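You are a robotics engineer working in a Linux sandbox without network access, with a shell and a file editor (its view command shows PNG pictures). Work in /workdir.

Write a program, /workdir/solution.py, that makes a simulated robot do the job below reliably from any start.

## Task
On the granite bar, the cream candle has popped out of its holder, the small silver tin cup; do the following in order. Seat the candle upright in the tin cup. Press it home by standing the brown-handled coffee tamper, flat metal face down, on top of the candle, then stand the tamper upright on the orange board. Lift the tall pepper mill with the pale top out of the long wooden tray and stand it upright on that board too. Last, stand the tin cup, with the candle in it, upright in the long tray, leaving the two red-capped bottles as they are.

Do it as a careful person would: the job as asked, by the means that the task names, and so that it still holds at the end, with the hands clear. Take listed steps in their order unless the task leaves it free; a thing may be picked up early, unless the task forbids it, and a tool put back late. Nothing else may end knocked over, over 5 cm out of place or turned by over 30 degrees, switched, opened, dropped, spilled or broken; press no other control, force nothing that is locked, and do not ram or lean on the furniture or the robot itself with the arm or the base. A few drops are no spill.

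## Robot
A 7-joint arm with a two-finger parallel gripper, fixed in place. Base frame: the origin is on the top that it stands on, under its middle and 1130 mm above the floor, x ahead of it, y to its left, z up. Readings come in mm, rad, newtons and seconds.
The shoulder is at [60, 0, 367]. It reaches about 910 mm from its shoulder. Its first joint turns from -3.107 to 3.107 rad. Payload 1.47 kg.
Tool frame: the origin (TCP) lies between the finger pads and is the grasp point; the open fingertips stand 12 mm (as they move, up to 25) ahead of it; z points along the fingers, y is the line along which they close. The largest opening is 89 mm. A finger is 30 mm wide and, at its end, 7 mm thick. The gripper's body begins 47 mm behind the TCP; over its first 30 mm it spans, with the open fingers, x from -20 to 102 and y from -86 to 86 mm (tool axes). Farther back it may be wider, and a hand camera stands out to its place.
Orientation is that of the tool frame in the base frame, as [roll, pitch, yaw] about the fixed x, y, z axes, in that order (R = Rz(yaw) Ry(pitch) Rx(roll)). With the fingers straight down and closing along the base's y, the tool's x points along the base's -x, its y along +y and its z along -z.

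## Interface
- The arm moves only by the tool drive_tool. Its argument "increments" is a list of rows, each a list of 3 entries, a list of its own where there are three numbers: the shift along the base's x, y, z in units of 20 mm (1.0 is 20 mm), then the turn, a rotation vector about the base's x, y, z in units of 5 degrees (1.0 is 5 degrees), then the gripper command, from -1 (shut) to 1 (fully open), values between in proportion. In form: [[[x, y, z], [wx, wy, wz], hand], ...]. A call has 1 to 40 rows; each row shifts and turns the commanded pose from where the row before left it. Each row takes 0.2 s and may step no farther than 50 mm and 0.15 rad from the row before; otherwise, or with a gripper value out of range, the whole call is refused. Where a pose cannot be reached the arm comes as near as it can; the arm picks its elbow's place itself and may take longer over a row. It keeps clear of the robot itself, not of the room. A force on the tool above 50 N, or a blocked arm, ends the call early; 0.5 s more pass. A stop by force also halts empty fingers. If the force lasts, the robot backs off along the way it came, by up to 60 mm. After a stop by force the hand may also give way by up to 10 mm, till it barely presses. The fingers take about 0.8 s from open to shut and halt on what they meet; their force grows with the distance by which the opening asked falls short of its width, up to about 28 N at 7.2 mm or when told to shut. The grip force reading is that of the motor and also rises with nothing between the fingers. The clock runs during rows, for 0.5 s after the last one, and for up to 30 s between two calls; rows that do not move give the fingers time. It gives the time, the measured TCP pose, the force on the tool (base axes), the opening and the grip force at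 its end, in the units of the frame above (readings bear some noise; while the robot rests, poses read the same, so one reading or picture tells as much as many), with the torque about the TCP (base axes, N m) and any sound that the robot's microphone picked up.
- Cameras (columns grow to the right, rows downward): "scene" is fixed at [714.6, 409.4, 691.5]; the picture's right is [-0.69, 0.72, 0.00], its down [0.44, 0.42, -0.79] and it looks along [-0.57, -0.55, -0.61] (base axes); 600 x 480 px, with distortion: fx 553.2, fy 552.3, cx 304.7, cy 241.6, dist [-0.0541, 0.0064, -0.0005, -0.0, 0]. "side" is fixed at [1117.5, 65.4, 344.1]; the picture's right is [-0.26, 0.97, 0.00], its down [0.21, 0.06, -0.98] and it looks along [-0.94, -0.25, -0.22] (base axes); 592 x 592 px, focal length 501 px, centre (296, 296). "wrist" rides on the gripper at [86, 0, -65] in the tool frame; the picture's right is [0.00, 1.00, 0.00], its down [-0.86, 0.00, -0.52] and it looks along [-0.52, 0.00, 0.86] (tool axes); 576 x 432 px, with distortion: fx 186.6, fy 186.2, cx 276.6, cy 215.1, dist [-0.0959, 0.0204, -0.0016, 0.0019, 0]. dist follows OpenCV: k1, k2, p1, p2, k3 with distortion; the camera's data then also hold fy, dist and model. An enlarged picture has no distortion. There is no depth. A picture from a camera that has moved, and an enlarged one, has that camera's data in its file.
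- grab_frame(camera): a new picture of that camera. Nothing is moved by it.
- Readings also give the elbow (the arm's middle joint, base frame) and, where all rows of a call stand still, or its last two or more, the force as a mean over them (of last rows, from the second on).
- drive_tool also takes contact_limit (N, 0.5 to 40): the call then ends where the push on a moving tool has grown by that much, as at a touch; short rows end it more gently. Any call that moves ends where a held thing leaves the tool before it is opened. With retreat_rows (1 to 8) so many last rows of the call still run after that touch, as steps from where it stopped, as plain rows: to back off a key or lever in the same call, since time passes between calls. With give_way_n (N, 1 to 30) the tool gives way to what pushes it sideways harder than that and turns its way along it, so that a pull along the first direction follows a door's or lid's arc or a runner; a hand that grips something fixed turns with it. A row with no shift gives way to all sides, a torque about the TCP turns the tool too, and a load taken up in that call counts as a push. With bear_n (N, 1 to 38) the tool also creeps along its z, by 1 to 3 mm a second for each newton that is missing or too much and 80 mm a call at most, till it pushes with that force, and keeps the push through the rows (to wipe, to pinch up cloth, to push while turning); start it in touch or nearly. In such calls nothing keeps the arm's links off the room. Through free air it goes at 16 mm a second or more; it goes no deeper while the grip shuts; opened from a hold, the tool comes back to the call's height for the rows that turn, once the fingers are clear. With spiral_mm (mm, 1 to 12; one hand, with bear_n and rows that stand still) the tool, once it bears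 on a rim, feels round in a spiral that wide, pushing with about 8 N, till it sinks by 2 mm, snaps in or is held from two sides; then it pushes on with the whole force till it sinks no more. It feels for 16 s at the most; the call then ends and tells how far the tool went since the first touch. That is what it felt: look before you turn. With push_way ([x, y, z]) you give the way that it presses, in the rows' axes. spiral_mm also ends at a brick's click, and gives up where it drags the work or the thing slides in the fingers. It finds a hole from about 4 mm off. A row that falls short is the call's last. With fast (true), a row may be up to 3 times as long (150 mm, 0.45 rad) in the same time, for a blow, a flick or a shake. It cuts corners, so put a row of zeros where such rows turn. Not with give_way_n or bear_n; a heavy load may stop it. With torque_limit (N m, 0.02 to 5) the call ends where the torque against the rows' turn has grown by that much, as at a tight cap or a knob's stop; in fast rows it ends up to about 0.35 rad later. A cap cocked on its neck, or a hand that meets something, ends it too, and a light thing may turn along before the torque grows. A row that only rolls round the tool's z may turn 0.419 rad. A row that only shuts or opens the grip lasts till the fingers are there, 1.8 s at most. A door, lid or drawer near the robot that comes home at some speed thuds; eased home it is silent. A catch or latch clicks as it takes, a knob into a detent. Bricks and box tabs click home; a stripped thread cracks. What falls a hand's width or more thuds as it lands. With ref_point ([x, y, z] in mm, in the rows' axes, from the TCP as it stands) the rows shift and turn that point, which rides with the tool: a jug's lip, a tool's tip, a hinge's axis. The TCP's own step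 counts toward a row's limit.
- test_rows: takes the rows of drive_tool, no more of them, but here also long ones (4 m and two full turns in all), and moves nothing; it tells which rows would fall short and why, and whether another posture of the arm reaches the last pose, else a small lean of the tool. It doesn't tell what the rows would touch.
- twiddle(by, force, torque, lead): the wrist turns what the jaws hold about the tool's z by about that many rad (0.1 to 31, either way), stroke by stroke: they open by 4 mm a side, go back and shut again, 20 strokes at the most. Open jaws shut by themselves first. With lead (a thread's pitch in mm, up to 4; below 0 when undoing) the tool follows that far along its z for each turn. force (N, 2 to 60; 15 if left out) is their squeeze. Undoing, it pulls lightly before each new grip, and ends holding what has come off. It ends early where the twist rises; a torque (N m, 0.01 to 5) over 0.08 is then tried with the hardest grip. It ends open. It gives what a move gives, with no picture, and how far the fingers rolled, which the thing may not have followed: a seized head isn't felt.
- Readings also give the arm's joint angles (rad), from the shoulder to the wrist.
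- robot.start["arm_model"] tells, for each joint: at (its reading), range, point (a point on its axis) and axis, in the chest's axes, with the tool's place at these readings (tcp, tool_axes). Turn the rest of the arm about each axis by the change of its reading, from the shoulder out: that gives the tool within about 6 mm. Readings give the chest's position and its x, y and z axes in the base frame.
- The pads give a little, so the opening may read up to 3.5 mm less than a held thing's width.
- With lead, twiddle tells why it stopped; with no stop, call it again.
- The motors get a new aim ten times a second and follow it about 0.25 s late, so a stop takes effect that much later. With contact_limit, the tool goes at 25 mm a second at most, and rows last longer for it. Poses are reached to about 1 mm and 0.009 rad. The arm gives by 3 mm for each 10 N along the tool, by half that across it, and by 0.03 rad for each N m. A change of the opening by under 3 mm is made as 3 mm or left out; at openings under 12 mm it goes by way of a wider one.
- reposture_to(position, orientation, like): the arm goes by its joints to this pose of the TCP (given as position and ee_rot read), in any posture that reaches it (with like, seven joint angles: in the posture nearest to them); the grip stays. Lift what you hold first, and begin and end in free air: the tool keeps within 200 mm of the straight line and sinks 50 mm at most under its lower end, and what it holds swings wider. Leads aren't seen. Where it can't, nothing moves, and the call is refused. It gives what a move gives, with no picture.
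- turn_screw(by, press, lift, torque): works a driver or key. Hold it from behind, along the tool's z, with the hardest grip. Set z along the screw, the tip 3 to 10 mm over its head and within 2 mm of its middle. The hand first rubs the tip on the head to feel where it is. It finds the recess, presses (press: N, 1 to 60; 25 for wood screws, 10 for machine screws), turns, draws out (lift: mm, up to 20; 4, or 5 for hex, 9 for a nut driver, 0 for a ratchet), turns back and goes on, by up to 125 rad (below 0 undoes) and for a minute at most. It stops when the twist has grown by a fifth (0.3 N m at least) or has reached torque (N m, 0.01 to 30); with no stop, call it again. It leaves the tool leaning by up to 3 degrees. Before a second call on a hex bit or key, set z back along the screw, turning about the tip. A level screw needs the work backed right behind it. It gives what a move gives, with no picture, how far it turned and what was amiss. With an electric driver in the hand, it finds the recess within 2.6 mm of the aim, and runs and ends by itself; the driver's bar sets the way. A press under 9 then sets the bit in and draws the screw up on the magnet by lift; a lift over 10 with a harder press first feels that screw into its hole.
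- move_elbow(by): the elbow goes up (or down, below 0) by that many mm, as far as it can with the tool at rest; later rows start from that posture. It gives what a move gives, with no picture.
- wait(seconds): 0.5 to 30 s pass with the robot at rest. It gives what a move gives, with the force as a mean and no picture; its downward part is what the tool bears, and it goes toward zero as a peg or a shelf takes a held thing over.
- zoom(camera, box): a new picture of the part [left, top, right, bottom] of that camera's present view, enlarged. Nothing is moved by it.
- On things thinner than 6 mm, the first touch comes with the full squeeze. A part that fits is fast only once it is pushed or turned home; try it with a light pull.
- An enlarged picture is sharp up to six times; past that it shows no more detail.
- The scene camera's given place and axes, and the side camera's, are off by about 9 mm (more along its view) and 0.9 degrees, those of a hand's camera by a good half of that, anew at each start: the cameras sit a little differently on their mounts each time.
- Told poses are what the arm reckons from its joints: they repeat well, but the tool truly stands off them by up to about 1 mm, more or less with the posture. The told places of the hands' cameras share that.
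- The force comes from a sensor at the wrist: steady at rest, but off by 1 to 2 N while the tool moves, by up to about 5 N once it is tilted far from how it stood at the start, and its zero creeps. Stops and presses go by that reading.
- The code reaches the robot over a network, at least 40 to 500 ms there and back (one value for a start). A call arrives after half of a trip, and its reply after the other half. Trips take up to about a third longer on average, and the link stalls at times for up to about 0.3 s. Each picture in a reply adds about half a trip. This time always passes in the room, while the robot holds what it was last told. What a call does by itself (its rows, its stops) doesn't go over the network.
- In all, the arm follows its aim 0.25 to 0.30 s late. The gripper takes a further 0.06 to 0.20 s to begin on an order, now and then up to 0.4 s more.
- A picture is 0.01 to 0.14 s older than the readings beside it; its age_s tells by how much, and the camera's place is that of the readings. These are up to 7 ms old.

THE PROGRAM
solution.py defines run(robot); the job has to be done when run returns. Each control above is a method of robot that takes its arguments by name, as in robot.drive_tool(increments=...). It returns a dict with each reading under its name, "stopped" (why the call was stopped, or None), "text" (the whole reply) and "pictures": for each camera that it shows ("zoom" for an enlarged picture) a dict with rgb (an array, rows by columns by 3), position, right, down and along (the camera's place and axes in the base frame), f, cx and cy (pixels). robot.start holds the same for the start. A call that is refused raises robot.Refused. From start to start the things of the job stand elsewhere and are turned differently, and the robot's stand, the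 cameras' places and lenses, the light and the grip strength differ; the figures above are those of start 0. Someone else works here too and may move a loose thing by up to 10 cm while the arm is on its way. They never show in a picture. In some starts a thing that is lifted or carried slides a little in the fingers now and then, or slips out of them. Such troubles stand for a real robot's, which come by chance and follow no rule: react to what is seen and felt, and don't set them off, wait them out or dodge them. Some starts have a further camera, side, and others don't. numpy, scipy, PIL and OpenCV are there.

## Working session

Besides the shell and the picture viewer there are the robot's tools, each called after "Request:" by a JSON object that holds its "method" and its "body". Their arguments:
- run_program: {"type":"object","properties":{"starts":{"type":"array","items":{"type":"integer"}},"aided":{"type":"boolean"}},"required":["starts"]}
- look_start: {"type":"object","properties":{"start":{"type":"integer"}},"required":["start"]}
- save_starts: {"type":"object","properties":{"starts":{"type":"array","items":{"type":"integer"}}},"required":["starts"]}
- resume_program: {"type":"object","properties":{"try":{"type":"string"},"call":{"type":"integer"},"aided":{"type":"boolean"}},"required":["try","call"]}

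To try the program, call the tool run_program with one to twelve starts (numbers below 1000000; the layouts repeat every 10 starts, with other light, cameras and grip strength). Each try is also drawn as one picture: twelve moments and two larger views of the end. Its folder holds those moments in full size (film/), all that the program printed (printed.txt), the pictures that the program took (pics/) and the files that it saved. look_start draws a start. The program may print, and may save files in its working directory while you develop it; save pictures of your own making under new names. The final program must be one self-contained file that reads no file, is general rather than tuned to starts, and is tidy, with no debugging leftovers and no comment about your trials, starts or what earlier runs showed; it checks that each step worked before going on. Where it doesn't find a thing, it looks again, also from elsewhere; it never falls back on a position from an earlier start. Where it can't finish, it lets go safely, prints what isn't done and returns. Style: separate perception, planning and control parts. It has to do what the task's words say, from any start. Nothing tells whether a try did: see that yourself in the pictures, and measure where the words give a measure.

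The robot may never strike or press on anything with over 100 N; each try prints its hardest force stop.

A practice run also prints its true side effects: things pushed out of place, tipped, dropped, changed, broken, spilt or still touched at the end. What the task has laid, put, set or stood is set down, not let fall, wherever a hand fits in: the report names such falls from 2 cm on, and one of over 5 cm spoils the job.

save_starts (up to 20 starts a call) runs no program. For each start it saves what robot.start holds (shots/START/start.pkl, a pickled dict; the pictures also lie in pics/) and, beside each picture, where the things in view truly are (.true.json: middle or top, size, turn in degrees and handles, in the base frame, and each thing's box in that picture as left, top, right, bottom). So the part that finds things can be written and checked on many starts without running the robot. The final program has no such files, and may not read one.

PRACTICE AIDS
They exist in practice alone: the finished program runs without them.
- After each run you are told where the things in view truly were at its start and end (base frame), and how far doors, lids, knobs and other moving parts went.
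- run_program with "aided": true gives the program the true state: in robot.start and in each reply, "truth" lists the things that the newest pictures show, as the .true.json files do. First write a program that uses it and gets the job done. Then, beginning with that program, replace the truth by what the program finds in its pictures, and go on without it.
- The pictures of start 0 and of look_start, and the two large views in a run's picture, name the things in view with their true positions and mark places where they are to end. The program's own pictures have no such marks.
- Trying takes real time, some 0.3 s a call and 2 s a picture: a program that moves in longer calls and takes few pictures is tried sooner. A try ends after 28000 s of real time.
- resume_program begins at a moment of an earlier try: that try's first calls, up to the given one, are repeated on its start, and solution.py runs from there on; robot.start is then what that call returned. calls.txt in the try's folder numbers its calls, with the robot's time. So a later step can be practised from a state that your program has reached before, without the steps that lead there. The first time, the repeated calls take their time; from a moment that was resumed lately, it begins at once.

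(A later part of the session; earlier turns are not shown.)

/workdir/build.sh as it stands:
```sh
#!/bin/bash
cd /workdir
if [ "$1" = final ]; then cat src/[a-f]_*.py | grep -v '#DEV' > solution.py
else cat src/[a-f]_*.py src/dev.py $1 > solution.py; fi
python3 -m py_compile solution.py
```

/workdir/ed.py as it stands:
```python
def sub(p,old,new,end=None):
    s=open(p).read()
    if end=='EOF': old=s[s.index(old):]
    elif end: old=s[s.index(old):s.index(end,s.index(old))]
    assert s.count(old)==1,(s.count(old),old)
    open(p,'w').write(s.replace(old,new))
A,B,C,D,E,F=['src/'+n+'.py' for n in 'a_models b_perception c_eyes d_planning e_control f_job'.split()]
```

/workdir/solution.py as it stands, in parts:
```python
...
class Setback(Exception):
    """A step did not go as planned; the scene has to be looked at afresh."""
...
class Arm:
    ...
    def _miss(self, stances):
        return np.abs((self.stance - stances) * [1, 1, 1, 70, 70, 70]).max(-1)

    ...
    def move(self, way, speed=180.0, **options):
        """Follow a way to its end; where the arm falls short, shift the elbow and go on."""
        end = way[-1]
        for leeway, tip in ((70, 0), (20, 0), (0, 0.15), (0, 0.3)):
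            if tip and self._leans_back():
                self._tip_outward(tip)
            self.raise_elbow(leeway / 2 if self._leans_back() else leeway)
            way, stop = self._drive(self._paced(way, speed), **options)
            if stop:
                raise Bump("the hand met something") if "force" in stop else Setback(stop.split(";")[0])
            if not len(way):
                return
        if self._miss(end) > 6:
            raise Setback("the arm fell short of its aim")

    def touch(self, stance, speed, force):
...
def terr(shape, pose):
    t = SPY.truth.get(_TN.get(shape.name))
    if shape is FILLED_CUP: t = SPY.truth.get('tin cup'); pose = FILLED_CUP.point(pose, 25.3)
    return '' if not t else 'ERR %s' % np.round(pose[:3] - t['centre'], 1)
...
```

```bash
cd /workdir && python3 - <<'E'
from ed import *
sub(E,'''        for leeway, tip in ((70, 0), (20, 0), (0, 0.15), (0, 0.3)):''','''        for leeway, tip, tolerance in ((70, 0, 0), (20, 0, 6), (0, 0.15, 6), (0, 0.3, 6)):''')
sub(E,'''            if not len(way):
                return
        if self._miss(end) > 6:
            raise Setback("the arm fell short of its aim")
''','''            if not len(way) or self._miss(end) < tolerance:
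                return
        raise Setback("the arm fell short of its aim")
''')
E
./build.sh final && grep -c "dlog\|DEV\|terr(" solution.py; awk 'length>120' solution.py | wc -l; grep -n "open(\|pickle\|truth" solution.py; wc -l solution.py; sed -n '/def move/,/def touch/p' solution.py
```

```text
0
0
1669 solution.py
        def moved(amounts):
            poses = pose + amounts @ moves
            return np.c_[poses[:, :3], unit(poses[:, 3:])]

        best, score = np.zeros(len(moves)), 0.0
        for coarseness in stages:
            best, score = climb(lambda tries: self.score(moved(tries), coarseness) - 0.004 * np.square(tries).sum(1),
                                best, 0.4 * coarseness, rounds=2 + len(moves) // 2, batch=16 * (len(moves) + 1))
        return Fit(moved(best[None])[0], score)

    def search(self, poses, moves_of, keep=4, stages=STAGES):
        """The best fit that starts from any of these poses."""
        if self.by_colour:
            parts = np.array_split(poses, len(poses) // 20000 + 1)
            colours = np.concatenate([self.colour_score(part) for part in parts])
            poses = poses[np.argsort(-colours)[:np.clip((colours > 0.3).sum(), 3000, 20000)]]
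        scores = np.concatenate([self.score(part, stages[0]) for part in np.array_split(poses, len(poses) // 1000 + 1)])
        poses, fits = poses[np.argsort(-scores)], []
        while len(poses) and len(fits) < keep:
            fits.append(self.refine(poses[0], moves_of(poses[0]), stages))
            poses = poses[np.linalg.norm((poses - poses[0]) * [1, 1, 1, 40, 40, 40], axis=1) > 18]
        return max(fits, key=lambda fit: fit.score)

    def search_near(self, pose):
        """The best fit close to this pose or, if that is poor, within a hand's width."""
        def around(reach, step):
            shifts = lattice((-reach, -reach), (reach + 1, reach + 1), step).reshape(-1, 3)
            return pose + np.c_[shifts, np.zeros_like(shifts)]

        close = self.search(around(7.5, 1.5), level_moves, keep=1, stages=self.STAGES[1:])
        wide = close if close.score > 0.5 else self.search(around(36, 3), level_moves, keep=2)
        return wide if wide.score > close.score + 0.12 else close


def track_slip(load, stance, view, others):
    """How a held thing has slipped since its first picture, and how well the two pictures then agree."""
    first_view, first_pose = load.first_look
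    net = first_view.project(load.shape.near_side(first_pose[None], first_view.eye))[0]
    spacing = np.linalg.norm(np.gradient(net, axis=1), axis=-1).reshape(1, -1)
    covers = {some: cv2.erode(some.cover(others), np.ones((11, 11))) for some in (first_view, view)}

    def pattern(some, poses, sigma):
        pixels, depth = some.project(load.shape.near_side(poses, some.eye).reshape(len(poses), -1, 3))
        field = lookup(some.edges(sigma), pixels)
        return field - field.mean(1, keepdims=True), lookup(covers[some], pixels) > depth

    def agreement(slips, sigma):
        old, shown = pattern(first_view, first_pose[None], sigma)
        new, still_shown = pattern(view, load.pose(stance, slips), sigma)
        weights = np.sqrt(spacing * (shown & still_shown))[..., None]
        old, new = (unit((field * weights).reshape(len(slips), -1)) for field in (old, new))
        return (old * new).sum(1) - np.abs(slips - load.slip) @ [0.003, 0.006, 0.006]

    slides = np.c_[np.arange(-12, 35), np.tile(load.slip[1:], (47, 1))]
    rough = climb(lambda slips: agreement(slips, 3), slides[agreement(slides, 3).argmax()], 2.5, rounds=3, batch=48)[0]
    return climb(lambda slips: agreement(slips, 1.5), rough, 1.0, rounds=3, batch=48)


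def wick_contrast(view, pose):
    """How plainly a dark spot shows in the middle of the end of the candle that this pose calls its top."""
    middle = CANDLE.point(pose, CANDLE.height) + lattice((-8, -8), (8, 8), 0.4) @ swing(UP, pose[3:]).T
    grey = lookup(view.logs.mean(2), view.project(middle)[0])
    return np.median(grey) - np.percentile(grey, 1)


def level_moves(pose, shift=4.0):
    """Errors of a thing that rests on a known level: shifts, and a turn unless it stands upright."""
    moves = [np.r_[shift, 0, 0, 0, 0, 0], np.r_[0, shift, 0, 0, 0, 0]]
    if abs(pose[5]) < 0.99:
        moves.append(np.r_[0, 0, 0, np.cross(UP, pose[3:]) * shift / 60])
    return np.array(moves)


def free_moves(pose, shift=4.0):
    """Errors of a thing that may lie any way."""
    return np.vstack([np.eye(3, 6) * shift, np.c_[np.zeros((2, 3)), swing(UP, pose[3:]).T[:2] * shift / 35]])


class Scene:
    """What is known of the bar, of where the things on it are, and of stances in which something went wrong."""

    def __init__(self):
        self.bar, self.poses, self.mishaps = None, {}, []

    def bodies(self, without=()):
        """Everything that stands up from the bar, as (shape, pose)."""
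        return ROBOT_PARTS + [body for body in self.poses.items() if body[0] is not BOARD and body[0] not in without]

    def ground(self, points):
        """The height at which a thing would stand at these points."""
        heights = np.zeros(points.shape[:-1])
        for shape in (BOARD, TRAY):
            if shape in self.poses:
                pose = self.poses[shape]
                heights = np.where(shape.inset(pose, points) > 0, shape.floor_height(pose), heights)
        return heights

    def grounded(self, points):
        return points * [1, 1, 0] + self.ground(points)[..., None] * UP

    def stands_on(self, shape, support):
        pose, under = self.poses[shape], self.poses[support]
        return (tilt(pose) < 0.12 and support.inset(under, pose[:3]) > shape.radius
                and abs(shape.lowest(pose) - support.floor_height(under)) < 8)

    def note_candle(self, foot, proud):
        """The cup stands on this spot, with the candle this far over its seat."""
        FILLED_CUP.set_proud(proud)
        self.poses[FILLED_CUP] = FILLED_CUP.standing(foot)

    def tamper_on_candle(self):
        return TAMPER in self.poses and TAMPER.lowest(self.poses[TAMPER]) > CANDLE.height


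class Eyes:
    """Takes pictures with the hand camera and keeps the scene up to date with them."""
    SURE, FOUND, STILL_THERE = 0.58, 0.42, 0.28

    def __init__(self, robot, arm, scene):
        self.robot, self.arm, self.scene = robot, arm, scene
        self.mount = np.zeros(6)

    def look(self):
        balls = np.vstack([finger_balls(self.arm.opening), PALM_BALLS])
        balls[:, :3] = self.arm.stance[:3] + balls[:, :3] @ tool_axes(self.arm.stance).T
        view = View(self.robot.grab_frame(camera="wrist")["pictures"]["wrist"], self.mount, balls)
        if self.scene.bar:
            view.balance(self.scene.bar.points[self.scene.bar.granite])
        return view

    def enlarge(self, view, shape, pose):
        """An enlarged view of this thing, taken from where the hand took the given view."""
        pixels = view.project(shape.facets(pose).reshape(-1, 3))[0]
        margin, size = 22 * view.scale(pose[:3]), np.array(view.logs.shape[1::-1])
        low = np.clip(pixels.min(0) - margin, 0, size - 60)
        high = np.clip(pixels.max(0) + margin, low + 60, size)
        reply = self.robot.zoom(camera="wrist", box=[int(v) for v in (*low, *high)])
        close = View(reply["pictures"]["zoom"], self.mount, view.hand)
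        close.granite = view.granite
        return close

    def map_bar(self, views):
        calibrate(views, self.mount)
        self.scene.bar = bar = BarMap(views)
        for view in views:
            view.balance(bar.points[bar.granite])

    def map_fixtures(self, views):
        self.scene.bar.find_fixtures(views, self.scene.bodies())

    def _finder(self, shape, views, by_colour=False):
        return Finder(shape, views, self.scene.bodies(without=[shape]), by_colour)

    def _rest_poses(self, shape, fallen):
        """Every way in which this thing might rest on the bar."""
        flat = isinstance(shape, Oblong)
        places = lattice(*SURVEYED, 10 if flat or fallen else 5).reshape(-1, 3)
        places = places[self.scene.bar.inset(places) > (-5 if fallen else -30)]
        if not (flat or fallen):
            poses = shape.standing(self.scene.grounded(places))
            for bottle in BOTTLES:
                if bottle is not shape and bottle in self.scene.poses:
                    poses = poses[bottle.level_distance(self.scene.poses[bottle], poses) > 15]
            on_candle = poses + np.r_[UP * FILLED_CUP.height, 0, 0, 0]
            return np.vstack([poses, on_candle]) if shape is TAMPER else poses
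        turns = np.arange(24) * np.pi / (24 if flat or shape is CANDLE else 12)
        places, headings = np.repeat(places, len(turns), 0), np.tile(turns, len(places))
        if fallen:
            return shape.lying(self.scene.grounded(places), headings)
        return np.c_[places + UP * (shape.height / 2 + MAT_THICKNESS * (shape is TRAY)), level(headings)]

    def _propped_poses(self, shape):
        """Poses in which a fallen thing might lean in or on the cup or the tray."""
        random, poses = np.random.default_rng(0), []
        for prop in (CUP, FILLED_CUP, TRAY):
            if prop is not shape and prop in self.scene.poses:
                reach = prop.size + shape.size / 2
                some = np.c_[self.scene.poses[prop][:3] + random.uniform(-reach, reach, (80000, 3)),
                             unit(random.normal(size=(80000, 3)) + UP * 0.7)]
                some[:, 2] += random.uniform(0, 65, len(some)) - shape.lowest(some)
                poses.append(some[some[:, 5] > -0.4])
        return np.vstack(poses) if poses else self._rest_poses(shape, fallen=True)

    def _search(self, shape, views, may_have_fallen):
        """The best fit of a thing anywhere on the bar."""
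        finder = self._finder(shape, views, by_colour=True)
        best = finder.search(self._rest_poses(shape, fallen=False), level_moves)
        if may_have_fallen:
            for poses, moves_of, doubt in ((self._rest_poses(shape, fallen=True), level_moves, 0.07),
                                           (self._propped_poses(shape), free_moves, 0.12)):
                if best.score < self.SURE:
                    other = finder.search(poses, moves_of, keep=6)
                    if other.score - doubt > best.score:
                        best = Fit(other.pose, other.score - doubt)
        return best

    def _accept(self, shape, fit):
        if fit.score > (self.STILL_THERE if shape in BOTTLES else self.FOUND):  # nothing else has a red cap
            self.scene.poses[shape] = fit.pose
        return shape in self.scene.poses

    def _find_cup_and_candle(self, views, may_have_fallen):
        """Find the two, as one thing or each by itself; tells whether that worked."""
        poses = self.scene.poses
        if self.scene.tamper_on_candle():
            under = FILLED_CUP.standing(self.scene.grounded(poses[TAMPER][:3]))
            poses[FILLED_CUP] = self._finder(FILLED_CUP, views).search_near(under).pose
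            return True
        both, cup, candle = (self._search(shape, views, may_have_fallen) for shape in (FILLED_CUP, CUP, CANDLE))
        nested = np.linalg.norm(candle.pose[:3] - CUP.point(cup.pose, SEATED_HEIGHT - CANDLE.height / 2)) < 28
        if nested or both.score > max(cup.score, candle.score):
            return self._accept(FILLED_CUP, both)
        if min(cup.score, candle.score) > self.FOUND:
            poses[CUP], poses[CANDLE] = cup.pose, candle.pose
        return CUP in poses

    def find_all(self, views, may_have_fallen):
        """Search for all things whose places aren't known; gives the names of those that don't show."""
        poses, missing = self.scene.poses, []
        for shape in (BOARD, TRAY, *BOTTLES, MILL, TAMPER):
            if shape not in poses:
                fit = self._search(shape, views, may_have_fallen and shape in (MILL, TAMPER))
                if not self._accept(shape, fit):
                    missing.append(shape.name)
        if not (CUP in poses or FILLED_CUP in poses or self._find_cup_and_candle(views, may_have_fallen)):
            missing.append("cup or the candle")
        return missing

    def _confirm(self, finder, leeway, least_score):
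        """Where a thing is now, provided that this is close to where it was."""
        known = self.scene.poses[finder.shape]
        pose, score = finder.search_near(known)
        if score < least_score or np.linalg.norm(pose[:3] - known[:3]) > leeway:
            raise Setback(f"the {finder.shape.name} is not where it was")
        return pose

    def measure(self, shape, view, least_score=STILL_THERE):
        """Measure a thing closely, in an enlarged view; gives that view."""
        close = self.enlarge(view, shape, self.scene.poses[shape])
        self.scene.poses[shape] = self._confirm(self._finder(shape, [close]), 20, least_score)
        return close

    def gauge_candle(self, close):
        """How far the candle stands proud of its seat, by an enlarged view."""
        def score(proud):
            self.scene.note_candle(foot, proud)
            fit = self._finder(FILLED_CUP, [close]).search_near(self.scene.poses[FILLED_CUP])
            return fit.score - 0.04 * (proud > 0)

        foot = FILLED_CUP.point(self.scene.poses[FILLED_CUP], 0)
        best = max((0, 9, 15), key=score)
        self.scene.note_candle(foot, best)
        return best

    def check_scene(self, view, without=()):
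        """Make sure that all that this view shows well is still where it was."""
        for shape, known in self.scene.poses.items():
            if shape not in without and np.linalg.norm((known[:3] - view.eye)[:2]) < 1.3 * (view.eye[2] - known[2]):
                finder = self._finder(shape, [view])
                if finder.share_shown(known) > 0.55:
                    self._confirm(finder, 13, self.STILL_THERE)

    def watch_load(self, load, view):
        """Note how a held thing sits in the fingers now, by its first picture; tells whether that could be seen."""
        slip, agreement = track_slip(load, self.arm.stance, view, self.scene.bodies([load.shape]))
        if agreement > self.STILL_THERE:
            load.slip = slip
        return agreement > self.STILL_THERE


# ===================================================================== planning

TRAVEL_HEIGHT = 350.0
UNWINDING_STANCE = np.array([429.0, -201.0, 380.0, -0.5, 0.0, 0.0])  # the upper arm is all but upright
STANDOFF = 75.0
GAP_OVER_BAR, GAP_OVER_THINGS = 16.0, 21.0
LEG = 140.0
MAX_TWIST = 2.4
TOO_CLOSE = 1e4  # the cost of each mm by which the hand lacks its least gap
IMPOSSIBLE = 4 * TOO_CLOSE


class Hold(NamedTuple):
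    """Where a thing is gripped: the height on it, how far the fingertips go past that, and its width there."""
    height: float
    depth: float
    width: float
    upright: bool = True  # whether it is set down upright, or as it lay

    @property
    def opening(self):
        return min(self.width + 28, FULL_OPENING)


STANDING_HOLDS = {CANDLE: Hold(70, 20, 44), CUP: Hold(50, 25, 69), FILLED_CUP: Hold(50, 25, 69),
                  TAMPER: Hold(72, 29, 39.5), MILL: Hold(215, 25, 63)}
FALLEN_HOLDS = {CANDLE: [Hold(45, 12, 44), Hold(35, 10, 44, False)],
                CUP: [Hold(48, 18, 69), Hold(48, 12, 69, False)],
< truncated lines 302-343 >
...e, fingertip(hold.width) - hold.depth)


class Planner:
    """Chooses grasps, places and ways that keep the hand and its load clear of all else."""

    def __init__(self, scene):
        self.scene = scene

    def cramp(self, stances, opening, without):
        """A cost for each stance that grows as the hand nears things, fixtures, a mishap or the wrist's limits."""
        balls = np.vstack([finger_balls(opening), PALM_BALLS[[0, 6, 7, 13]], BODY_BALLS])
        axes = tool_axes(stances)
        ahead = axes[..., 2]
        wrist = stances[..., :3] - 247 * ahead
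        to_elbow = unit(SHOULDER + UP * 290 - wrist)
        knuckle = wrist + 76 * unit(to_elbow - ahead * (to_elbow * ahead).sum(-1, keepdims=True))
        centres = np.concatenate([stances[..., None, :3] + balls[:, :3] @ np.swapaxes(axes, -1, -2),
                                  np.stack([knuckle, knuckle + 100 * to_elbow], -2)], -2)
        radii = np.r_[balls[:, 3], 55, 50]
        things = np.min([shape.distance(pose, centres) for shape, pose in self.scene.bodies(without)], 0) - radii
        cost = 0
        for gaps, least, wanted in ((things, 1, 8 + 0.8 * radii), (centres[..., 2] - radii, 1, 0.6 * radii),
                                    (self.scene.bar.room(centres) - radii, 10, 50 + radii)):
            cost = cost + (np.maximum(wanted - gaps, 0) ** 2).sum(-1) / 200
            cost = cost + TOO_CLOSE * np.ceil(np.maximum(least - gaps.min(-1), 0))
        for mishap, deterrence in self.scene.mishaps:
            cost = cost + deterrence * np.exp(-np.square((stances - mishap) / [50, 50, 200, 0.4, 0.4, 0.4]).sum(-1))
        twist = np.abs(stances[..., 3] - bearing(stances))
        folded = np.maximum(280 - np.linalg.norm((wrist - SHOULDER)[..., :2], axis=-1), 0)
        return cost + (folded / 55) ** 2 + 0.1 * twist ** 2 + IMPOSSIBLE * (twist > MAX_TWIST)

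    def _approach_cost(self, stances, opening, without):
        along = [stances, backed(stances, 35), backed(stances, STANDOFF), backed(stances, 2 * STANDOFF)]
        along += [(along[-1] + raised(along[-1])) / 2]
        return np.max([self.cramp(some, opening, without) for some in along], 0)

    def grasps(self, shape, goal):
        """The first hold by which a thing can be taken and set on the goal, and its stances, the best first."""
        for hold in FALLEN_HOLDS[shape] if has_fallen(self.scene.poses[shape]) else [STANDING_HOLDS[shape]]:
            stances = self._grasps(shape, hold, goal)
            if stances:
                return hold, stances
        raise DeadEnd(f"there is no room to grip the {shape.name}")

    def _grasps(self, shape, hold, goal):
        pose, without = self.scene.poses[shape], [shape]
        if tilt(pose) > 0.15:
            headings, rolls = np.arctan2(pose[4], pose[3]) + np.array([0, np.pi]), np.radians([-20, -10, 0, 10, 20])
        else:
            headings, rolls = np.arange(24) * np.pi / 12, [0]
        headings = bearing(pose) + wrap(headings - bearing(pose))
        attitudes = np.array(list(itertools.product(headings, rolls, np.radians(np.arange(-60, 61, 10)))))
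        stances = grasp_stance(shape, pose, hold, attitudes)
        costs = self._approach_cost(stances, hold.opening, without) + np.abs(attitudes) @ [0, 20, 4]
        body = np.vstack([PALM_BALLS, BODY_BALLS])
        ranked = []
        for k in np.argsort(costs)[:80]:
            load = Load(shape, pose, stances[k], hold.width, hold.upright)
            if costs[k] < IMPOSSIBLE and (shape.distance(load.seat(), body[:, :3]) - body[:, 3]).min() > 2:
                ranked.append((costs[k] + self._placings(load, goal, stances[k, 3], without)[1].min(), k))
        return [stances[k] for cost, k in sorted(ranked) if cost < IMPOSSIBLE]

    def _placings(self, load, goal, heading, without):
        turns = np.arange(-18, 19) * np.pi / 12
        stances = load.resting_stance(goal, heading + turns)
        costs = self._approach_cost(stances, min(load.opening + 10, FULL_OPENING), without)
        return stances, costs + 0.3 * np.abs(turns) + 4 * np.square(stances[:, 4:]).sum(1)

    def placings(self, load, goal, heading):
        """Stances at which to stand a load on the goal, the best first."""
        stances, costs = self._placings(load, goal, heading, [load.shape])
        return [stances[k] for k in np.argsort(costs) if costs[k] < IMPOSSIBLE]

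    def _skim(self, load, stances):
        """These stances at the height at which load and fingers just clear what is under them, and a cost for each."""
        held = load.shape.balls(load.seat())
        balls = np.vstack([held, finger_balls(load.opening)])
        centres = stances[..., None, :3] + balls[:, :3] @ np.swapaxes(tool_axes(stances), -1, -2)
        bottoms = centres[..., 2] - balls[:, 3]
        bottoms[..., :len(held)] = load.shape.lowest(load.pose(stances))[..., None]
        floors = np.full(bottoms.shape, GAP_OVER_BAR)
        cost = (np.maximum(70 - self.scene.bar.inset(centres[..., 0, :]), 0) / 30) ** 2
        cost += (np.maximum(60 + load.shape.radius - self.scene.bar.room(centres[..., 0, :]), 0) / 4) ** 2
        for shape, pose in self.scene.bodies([load.shape]):
            gaps = shape.level_distance(pose, centres) - balls[:, 3]
            floors = np.where(gaps < 8, np.maximum(floors, shape.highest(pose) + GAP_OVER_THINGS), floors)
            cost += (np.clip(30 - gaps[..., :len(held)].min(-1), 0, 30) / 15) ** 2
        lift = (floors - bottoms).max(-1)
        return stances + lift[..., None] * np.r_[UP, 0, 0, 0], cost + ((bottoms[..., 0] + lift) / 40) ** 2

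    def carry_legs(self, load, start, end):
        """A low way for a load to over a stance, round things rather than over them, as level and upright legs."""
        def ways(bends, count):
            knots = np.repeat(np.linspace(start, end, 4)[None], len(bends), 0)
            knots[:, 1:3, [0, 1, 3]] += bends.reshape(-1, 2, 3) * [1, 1, 0.004]
            shares = np.linspace(0, 3, 3 * count + 1)
            return np.maximum(1 - np.abs(shares[:, None] - np.arange(4)), 0) @ knots

        def strides(stances):
            return np.linalg.norm(np.diff(stances, axis=-2) * [1, 1, 0, 50, 150, 150], axis=-1)

        def merit(bends):
            stances, cost = self._skim(load, ways(bends, 8))
            cost = 1 + cost + np.minimum(self.cramp(stances, load.opening, [load.shape]), 300)
            steps = strides(stances)
            return -((cost[:, 1:] + cost[:, :-1]) * steps).sum(1) - 0.01 * np.square(steps).sum(1)

        if self.scene.bar.room(start) < 90:  # lift off along the fingers, away from a fixture's knobs
            start = backed(start, 24)
        span = np.linalg.norm((end - start)[:2])
        bends = climb(merit, np.zeros(6), 0.25 * span, rounds=7, batch=64)[0] if span > 30 else np.zeros(6)
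        way = self._skim(load, ways(bends[None], 2 + int(strides(ways(bends[None], 1)).max() // 10))[0])[0]
        if self.cramp(way, load.opening, [load.shape]).max() > IMPOSSIBLE:
            raise Setback(f"there is no clear way for the {load.shape.name}")
        legs, last = [], start
        for flat in np.split(way, np.flatnonzero(np.abs(np.diff(way[:, 2])) > 6) + 1):
            if legs and flat[0, 2] < last[2]:
                last = raised(flat[0], last[2])
                legs[-1] = np.vstack([legs[-1], last])
            legs.append([np.r_[last[:2], flat[0, 2], last[3:]]])
            legs += np.array_split(flat, 1 + int(strides(flat).sum() // LEG))
            last = flat[-1]
        return legs

    def _room(self, points, without):
        """The level distance from points to the nearest low thing and to the nearest tall one."""
        low, tall = np.full(len(points), 1000.0), self.scene.bar.room(points) - 40
        for shape, pose in self.scene.bodies(without):
            gaps = tall if shape.highest(pose) > 150 else low
            np.minimum(gaps, shape.level_distance(pose, points), out=gaps)
        return low, tall

    def _crowding(self, shape, points, without):
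        low, tall = self._room(points, without)
        return (np.maximum(shape.radius + 60 - low, 0) ** 2 + 0.3 * np.maximum(140 - tall, 0) ** 2
                + np.maximum(90 - self.scene.bar.inset(points), 0) ** 2) / 10

    def board_spot(self, shape):
        """A roomy place well within the board. The tamper keeps to the side away from the mill's way."""
        poses = self.scene.poses
        points = self.scene.grounded(lattice(poses[BOARD] - 160, poses[BOARD] + 160, 5).reshape(-1, 3))
        points = points[BOARD.inset(poses[BOARD], points) > shape.radius + 28]
        cost = self._crowding(shape, points, [shape])
        if shape is MILL:
            cost += np.maximum(190 - FILLED_CUP.level_distance(poses[FILLED_CUP], points), 0) ** 2 / 50
            cost += np.maximum(170 - self.scene.bar.inset(points), 0) - BOARD.inset(poses[BOARD], points)
        else:
            cost -= 0.3 * MILL.level_distance(poses[MILL], points)
        return points[cost.argmin()]

    def tray_spot(self):
        """The roomiest place on the tray's middle line."""
        tray = self.scene.poses[TRAY]
        points = self.scene.grounded(tray[:3] + np.outer(np.arange(-110, 111), tray[3:]))
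        to_end = TRAY.half[0] - TRAY.wall - np.abs(np.arange(-110, 111))
        room = np.minimum(to_end, self._room(points, [FILLED_CUP])[1] - 10)
        if room.max() < CUP.radius:
            raise DeadEnd("there is no room for the cup in the tray")
        return points[room.argmax()]

    def free_spot(self, shape, near):
        """A clear place near this point, off the mat and rather off the board, to put a thing on for a while."""
        poses = self.scene.poses
        points = self.scene.grounded(lattice(near - 400, near + 401, 10).reshape(-1, 3))
        edge_gaps = np.minimum(np.abs(BOARD.inset(poses[BOARD], points)),
                               TRAY.level_distance(poses[TRAY], points) - MAT_REACH)
        points = points[edge_gaps > shape.radius + 5]
        cost = self._crowding(shape, points, [shape]) + np.linalg.norm((points - near[:3])[:, :2], axis=1)
        cost += 200 * (points[:, 2] > 0) * (shape is not MILL)
        return points[cost.argmin()]


# ====================================================================== control

class Link:
    """The robot's controls, with a refused call turned into a setback."""

    def __init__(self, robot):
        self._robot, self.start = robot, robot.start

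    def __getattr__(self, control):
        def call(**arguments):
            try:
                return getattr(self._robot, control)(**arguments)
            except self._robot.Refused as refusal:
                raise Setback(f"{control} was refused: {refusal}") from refusal
        return call


class Arm:
    """Drives the hand through stances and keeps track of what it was last told."""
    ROW_TIME, ROW_SHIFT, ROW_TURN, MAX_ROWS = 0.2, 20.0, np.radians(5), 40

    def __init__(self, robot):
        self.robot = robot
        self.grip = 1.0
        self._read(robot.start)
        self.aim = self.stance.copy()

    def _read(self, reply):
        self.joints, self.orientation = np.array(reply["joint angles"]), list(reply["ee_rot"])
        position, axes = np.array(reply["position"]), Rotation.from_euler("xyz", self.orientation).as_matrix()
        self.stance = np.r_[position, 0, roll_and_lean(axes[2])]
        turn = axes @ tool_axes(self.stance).T
        roughly = bearing(position) - self.joints[6]
        self.stance[3] = roughly + wrap(np.arctan2(turn[1, 0], turn[0, 0]) - roughly)
        self.opening, self.elbow = reply["grip_width"], np.array(reply["elbow"])
        self.force = np.array(reply.get("mean force", reply["ft_force"]))
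        return reply

    def _rows(self, stances):
        stances = np.vstack([self.aim, stances])
        axes = tool_axes(stances)
        turns = Rotation.from_matrix(axes[1:] @ np.swapaxes(axes[:-1], 1, 2)).as_rotvec() / self.ROW_TURN
        shifts = np.diff(stances[:, :3], axis=0) / self.ROW_SHIFT
        return [[shift.tolist(), turn.tolist(), self.grip] for shift, turn in zip(shifts, turns)]

    def _paced(self, way, speed):
        """One stance for each row along a way, with a gentle start and stop."""
        way, step = np.vstack([self.aim, way]), speed * self.ROW_TIME
        changes = np.diff(way, axis=0)
        rows = np.maximum(np.linalg.norm(changes[:, :3], axis=1) / step,
                          np.abs(changes[:, 3:]).sum(1) / min(0.13, step / 150))
        along = np.r_[0, np.cumsum(rows + 1e-6)]
        paces = np.r_[0.5, np.ones(int(along[-1])), 0.6, 0.25]
        stops = np.cumsum(paces) / paces.sum() * along[-1]
        return np.column_stack([np.interp(stops, along, column) for column in way.T])

    def _drive(self, stances, **options):
        """Go through stances, a row for each; gives those that were not reached, and why if it was a stop."""
        while len(stances):
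            part = stances[:self.MAX_ROWS]
            stop = self._read(self.robot.drive_tool(increments=self._rows(part), **options))["stopped"]
            if stop or self._miss(part[-1]) > 2.5:
                self.aim = self.stance.copy()
                return stances[np.argmin(self._miss(part)):], stop
            self.aim, stances = part[-1] + 0.2 * (self.stance - part[-1]), stances[self.MAX_ROWS:]
        return stances, None

    def _miss(self, stances):
        return np.abs((self.stance - stances) * [1, 1, 1, 70, 70, 70]).max(-1)

    def first_in_reach(self, stances, way_to):
        """The first stance whose way the arm can follow, else the first that it reaches with its elbow elsewhere."""
        awkward = []
        for stance in stances:
            verdict = self.robot.test_rows(increments=self._rows(way_to(stance)))
            if "would fall short" not in verdict:
                return stance
            if "another posture of the arm reaches" in verdict["text"]:
                awkward.append(stance)
        if not awkward:
            raise DeadEnd("the hand finds no clear way to where it is needed")
        return awkward[0]

    def move(self, way, speed=180.0, **options):
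        """Follow a way to its end; where the arm falls short, shift the elbow and go on."""
        end = way[-1]
        for leeway, tip, tolerance in ((70, 0, 0), (20, 0, 6), (0, 0.15, 6), (0, 0.3, 6)):
            if tip and self._leans_back():
                self._tip_outward(tip)
            self.raise_elbow(leeway / 2 if self._leans_back() else leeway)
            way, stop = self._drive(self._paced(way, speed), **options)
            if stop:
                raise Bump("the hand met something") if "force" in stop else Setback(stop.split(";")[0])
            if not len(way) or self._miss(end) < tolerance:
                return
        raise Setback("the arm fell short of its aim")

    def touch(self, stance, speed, force):
```

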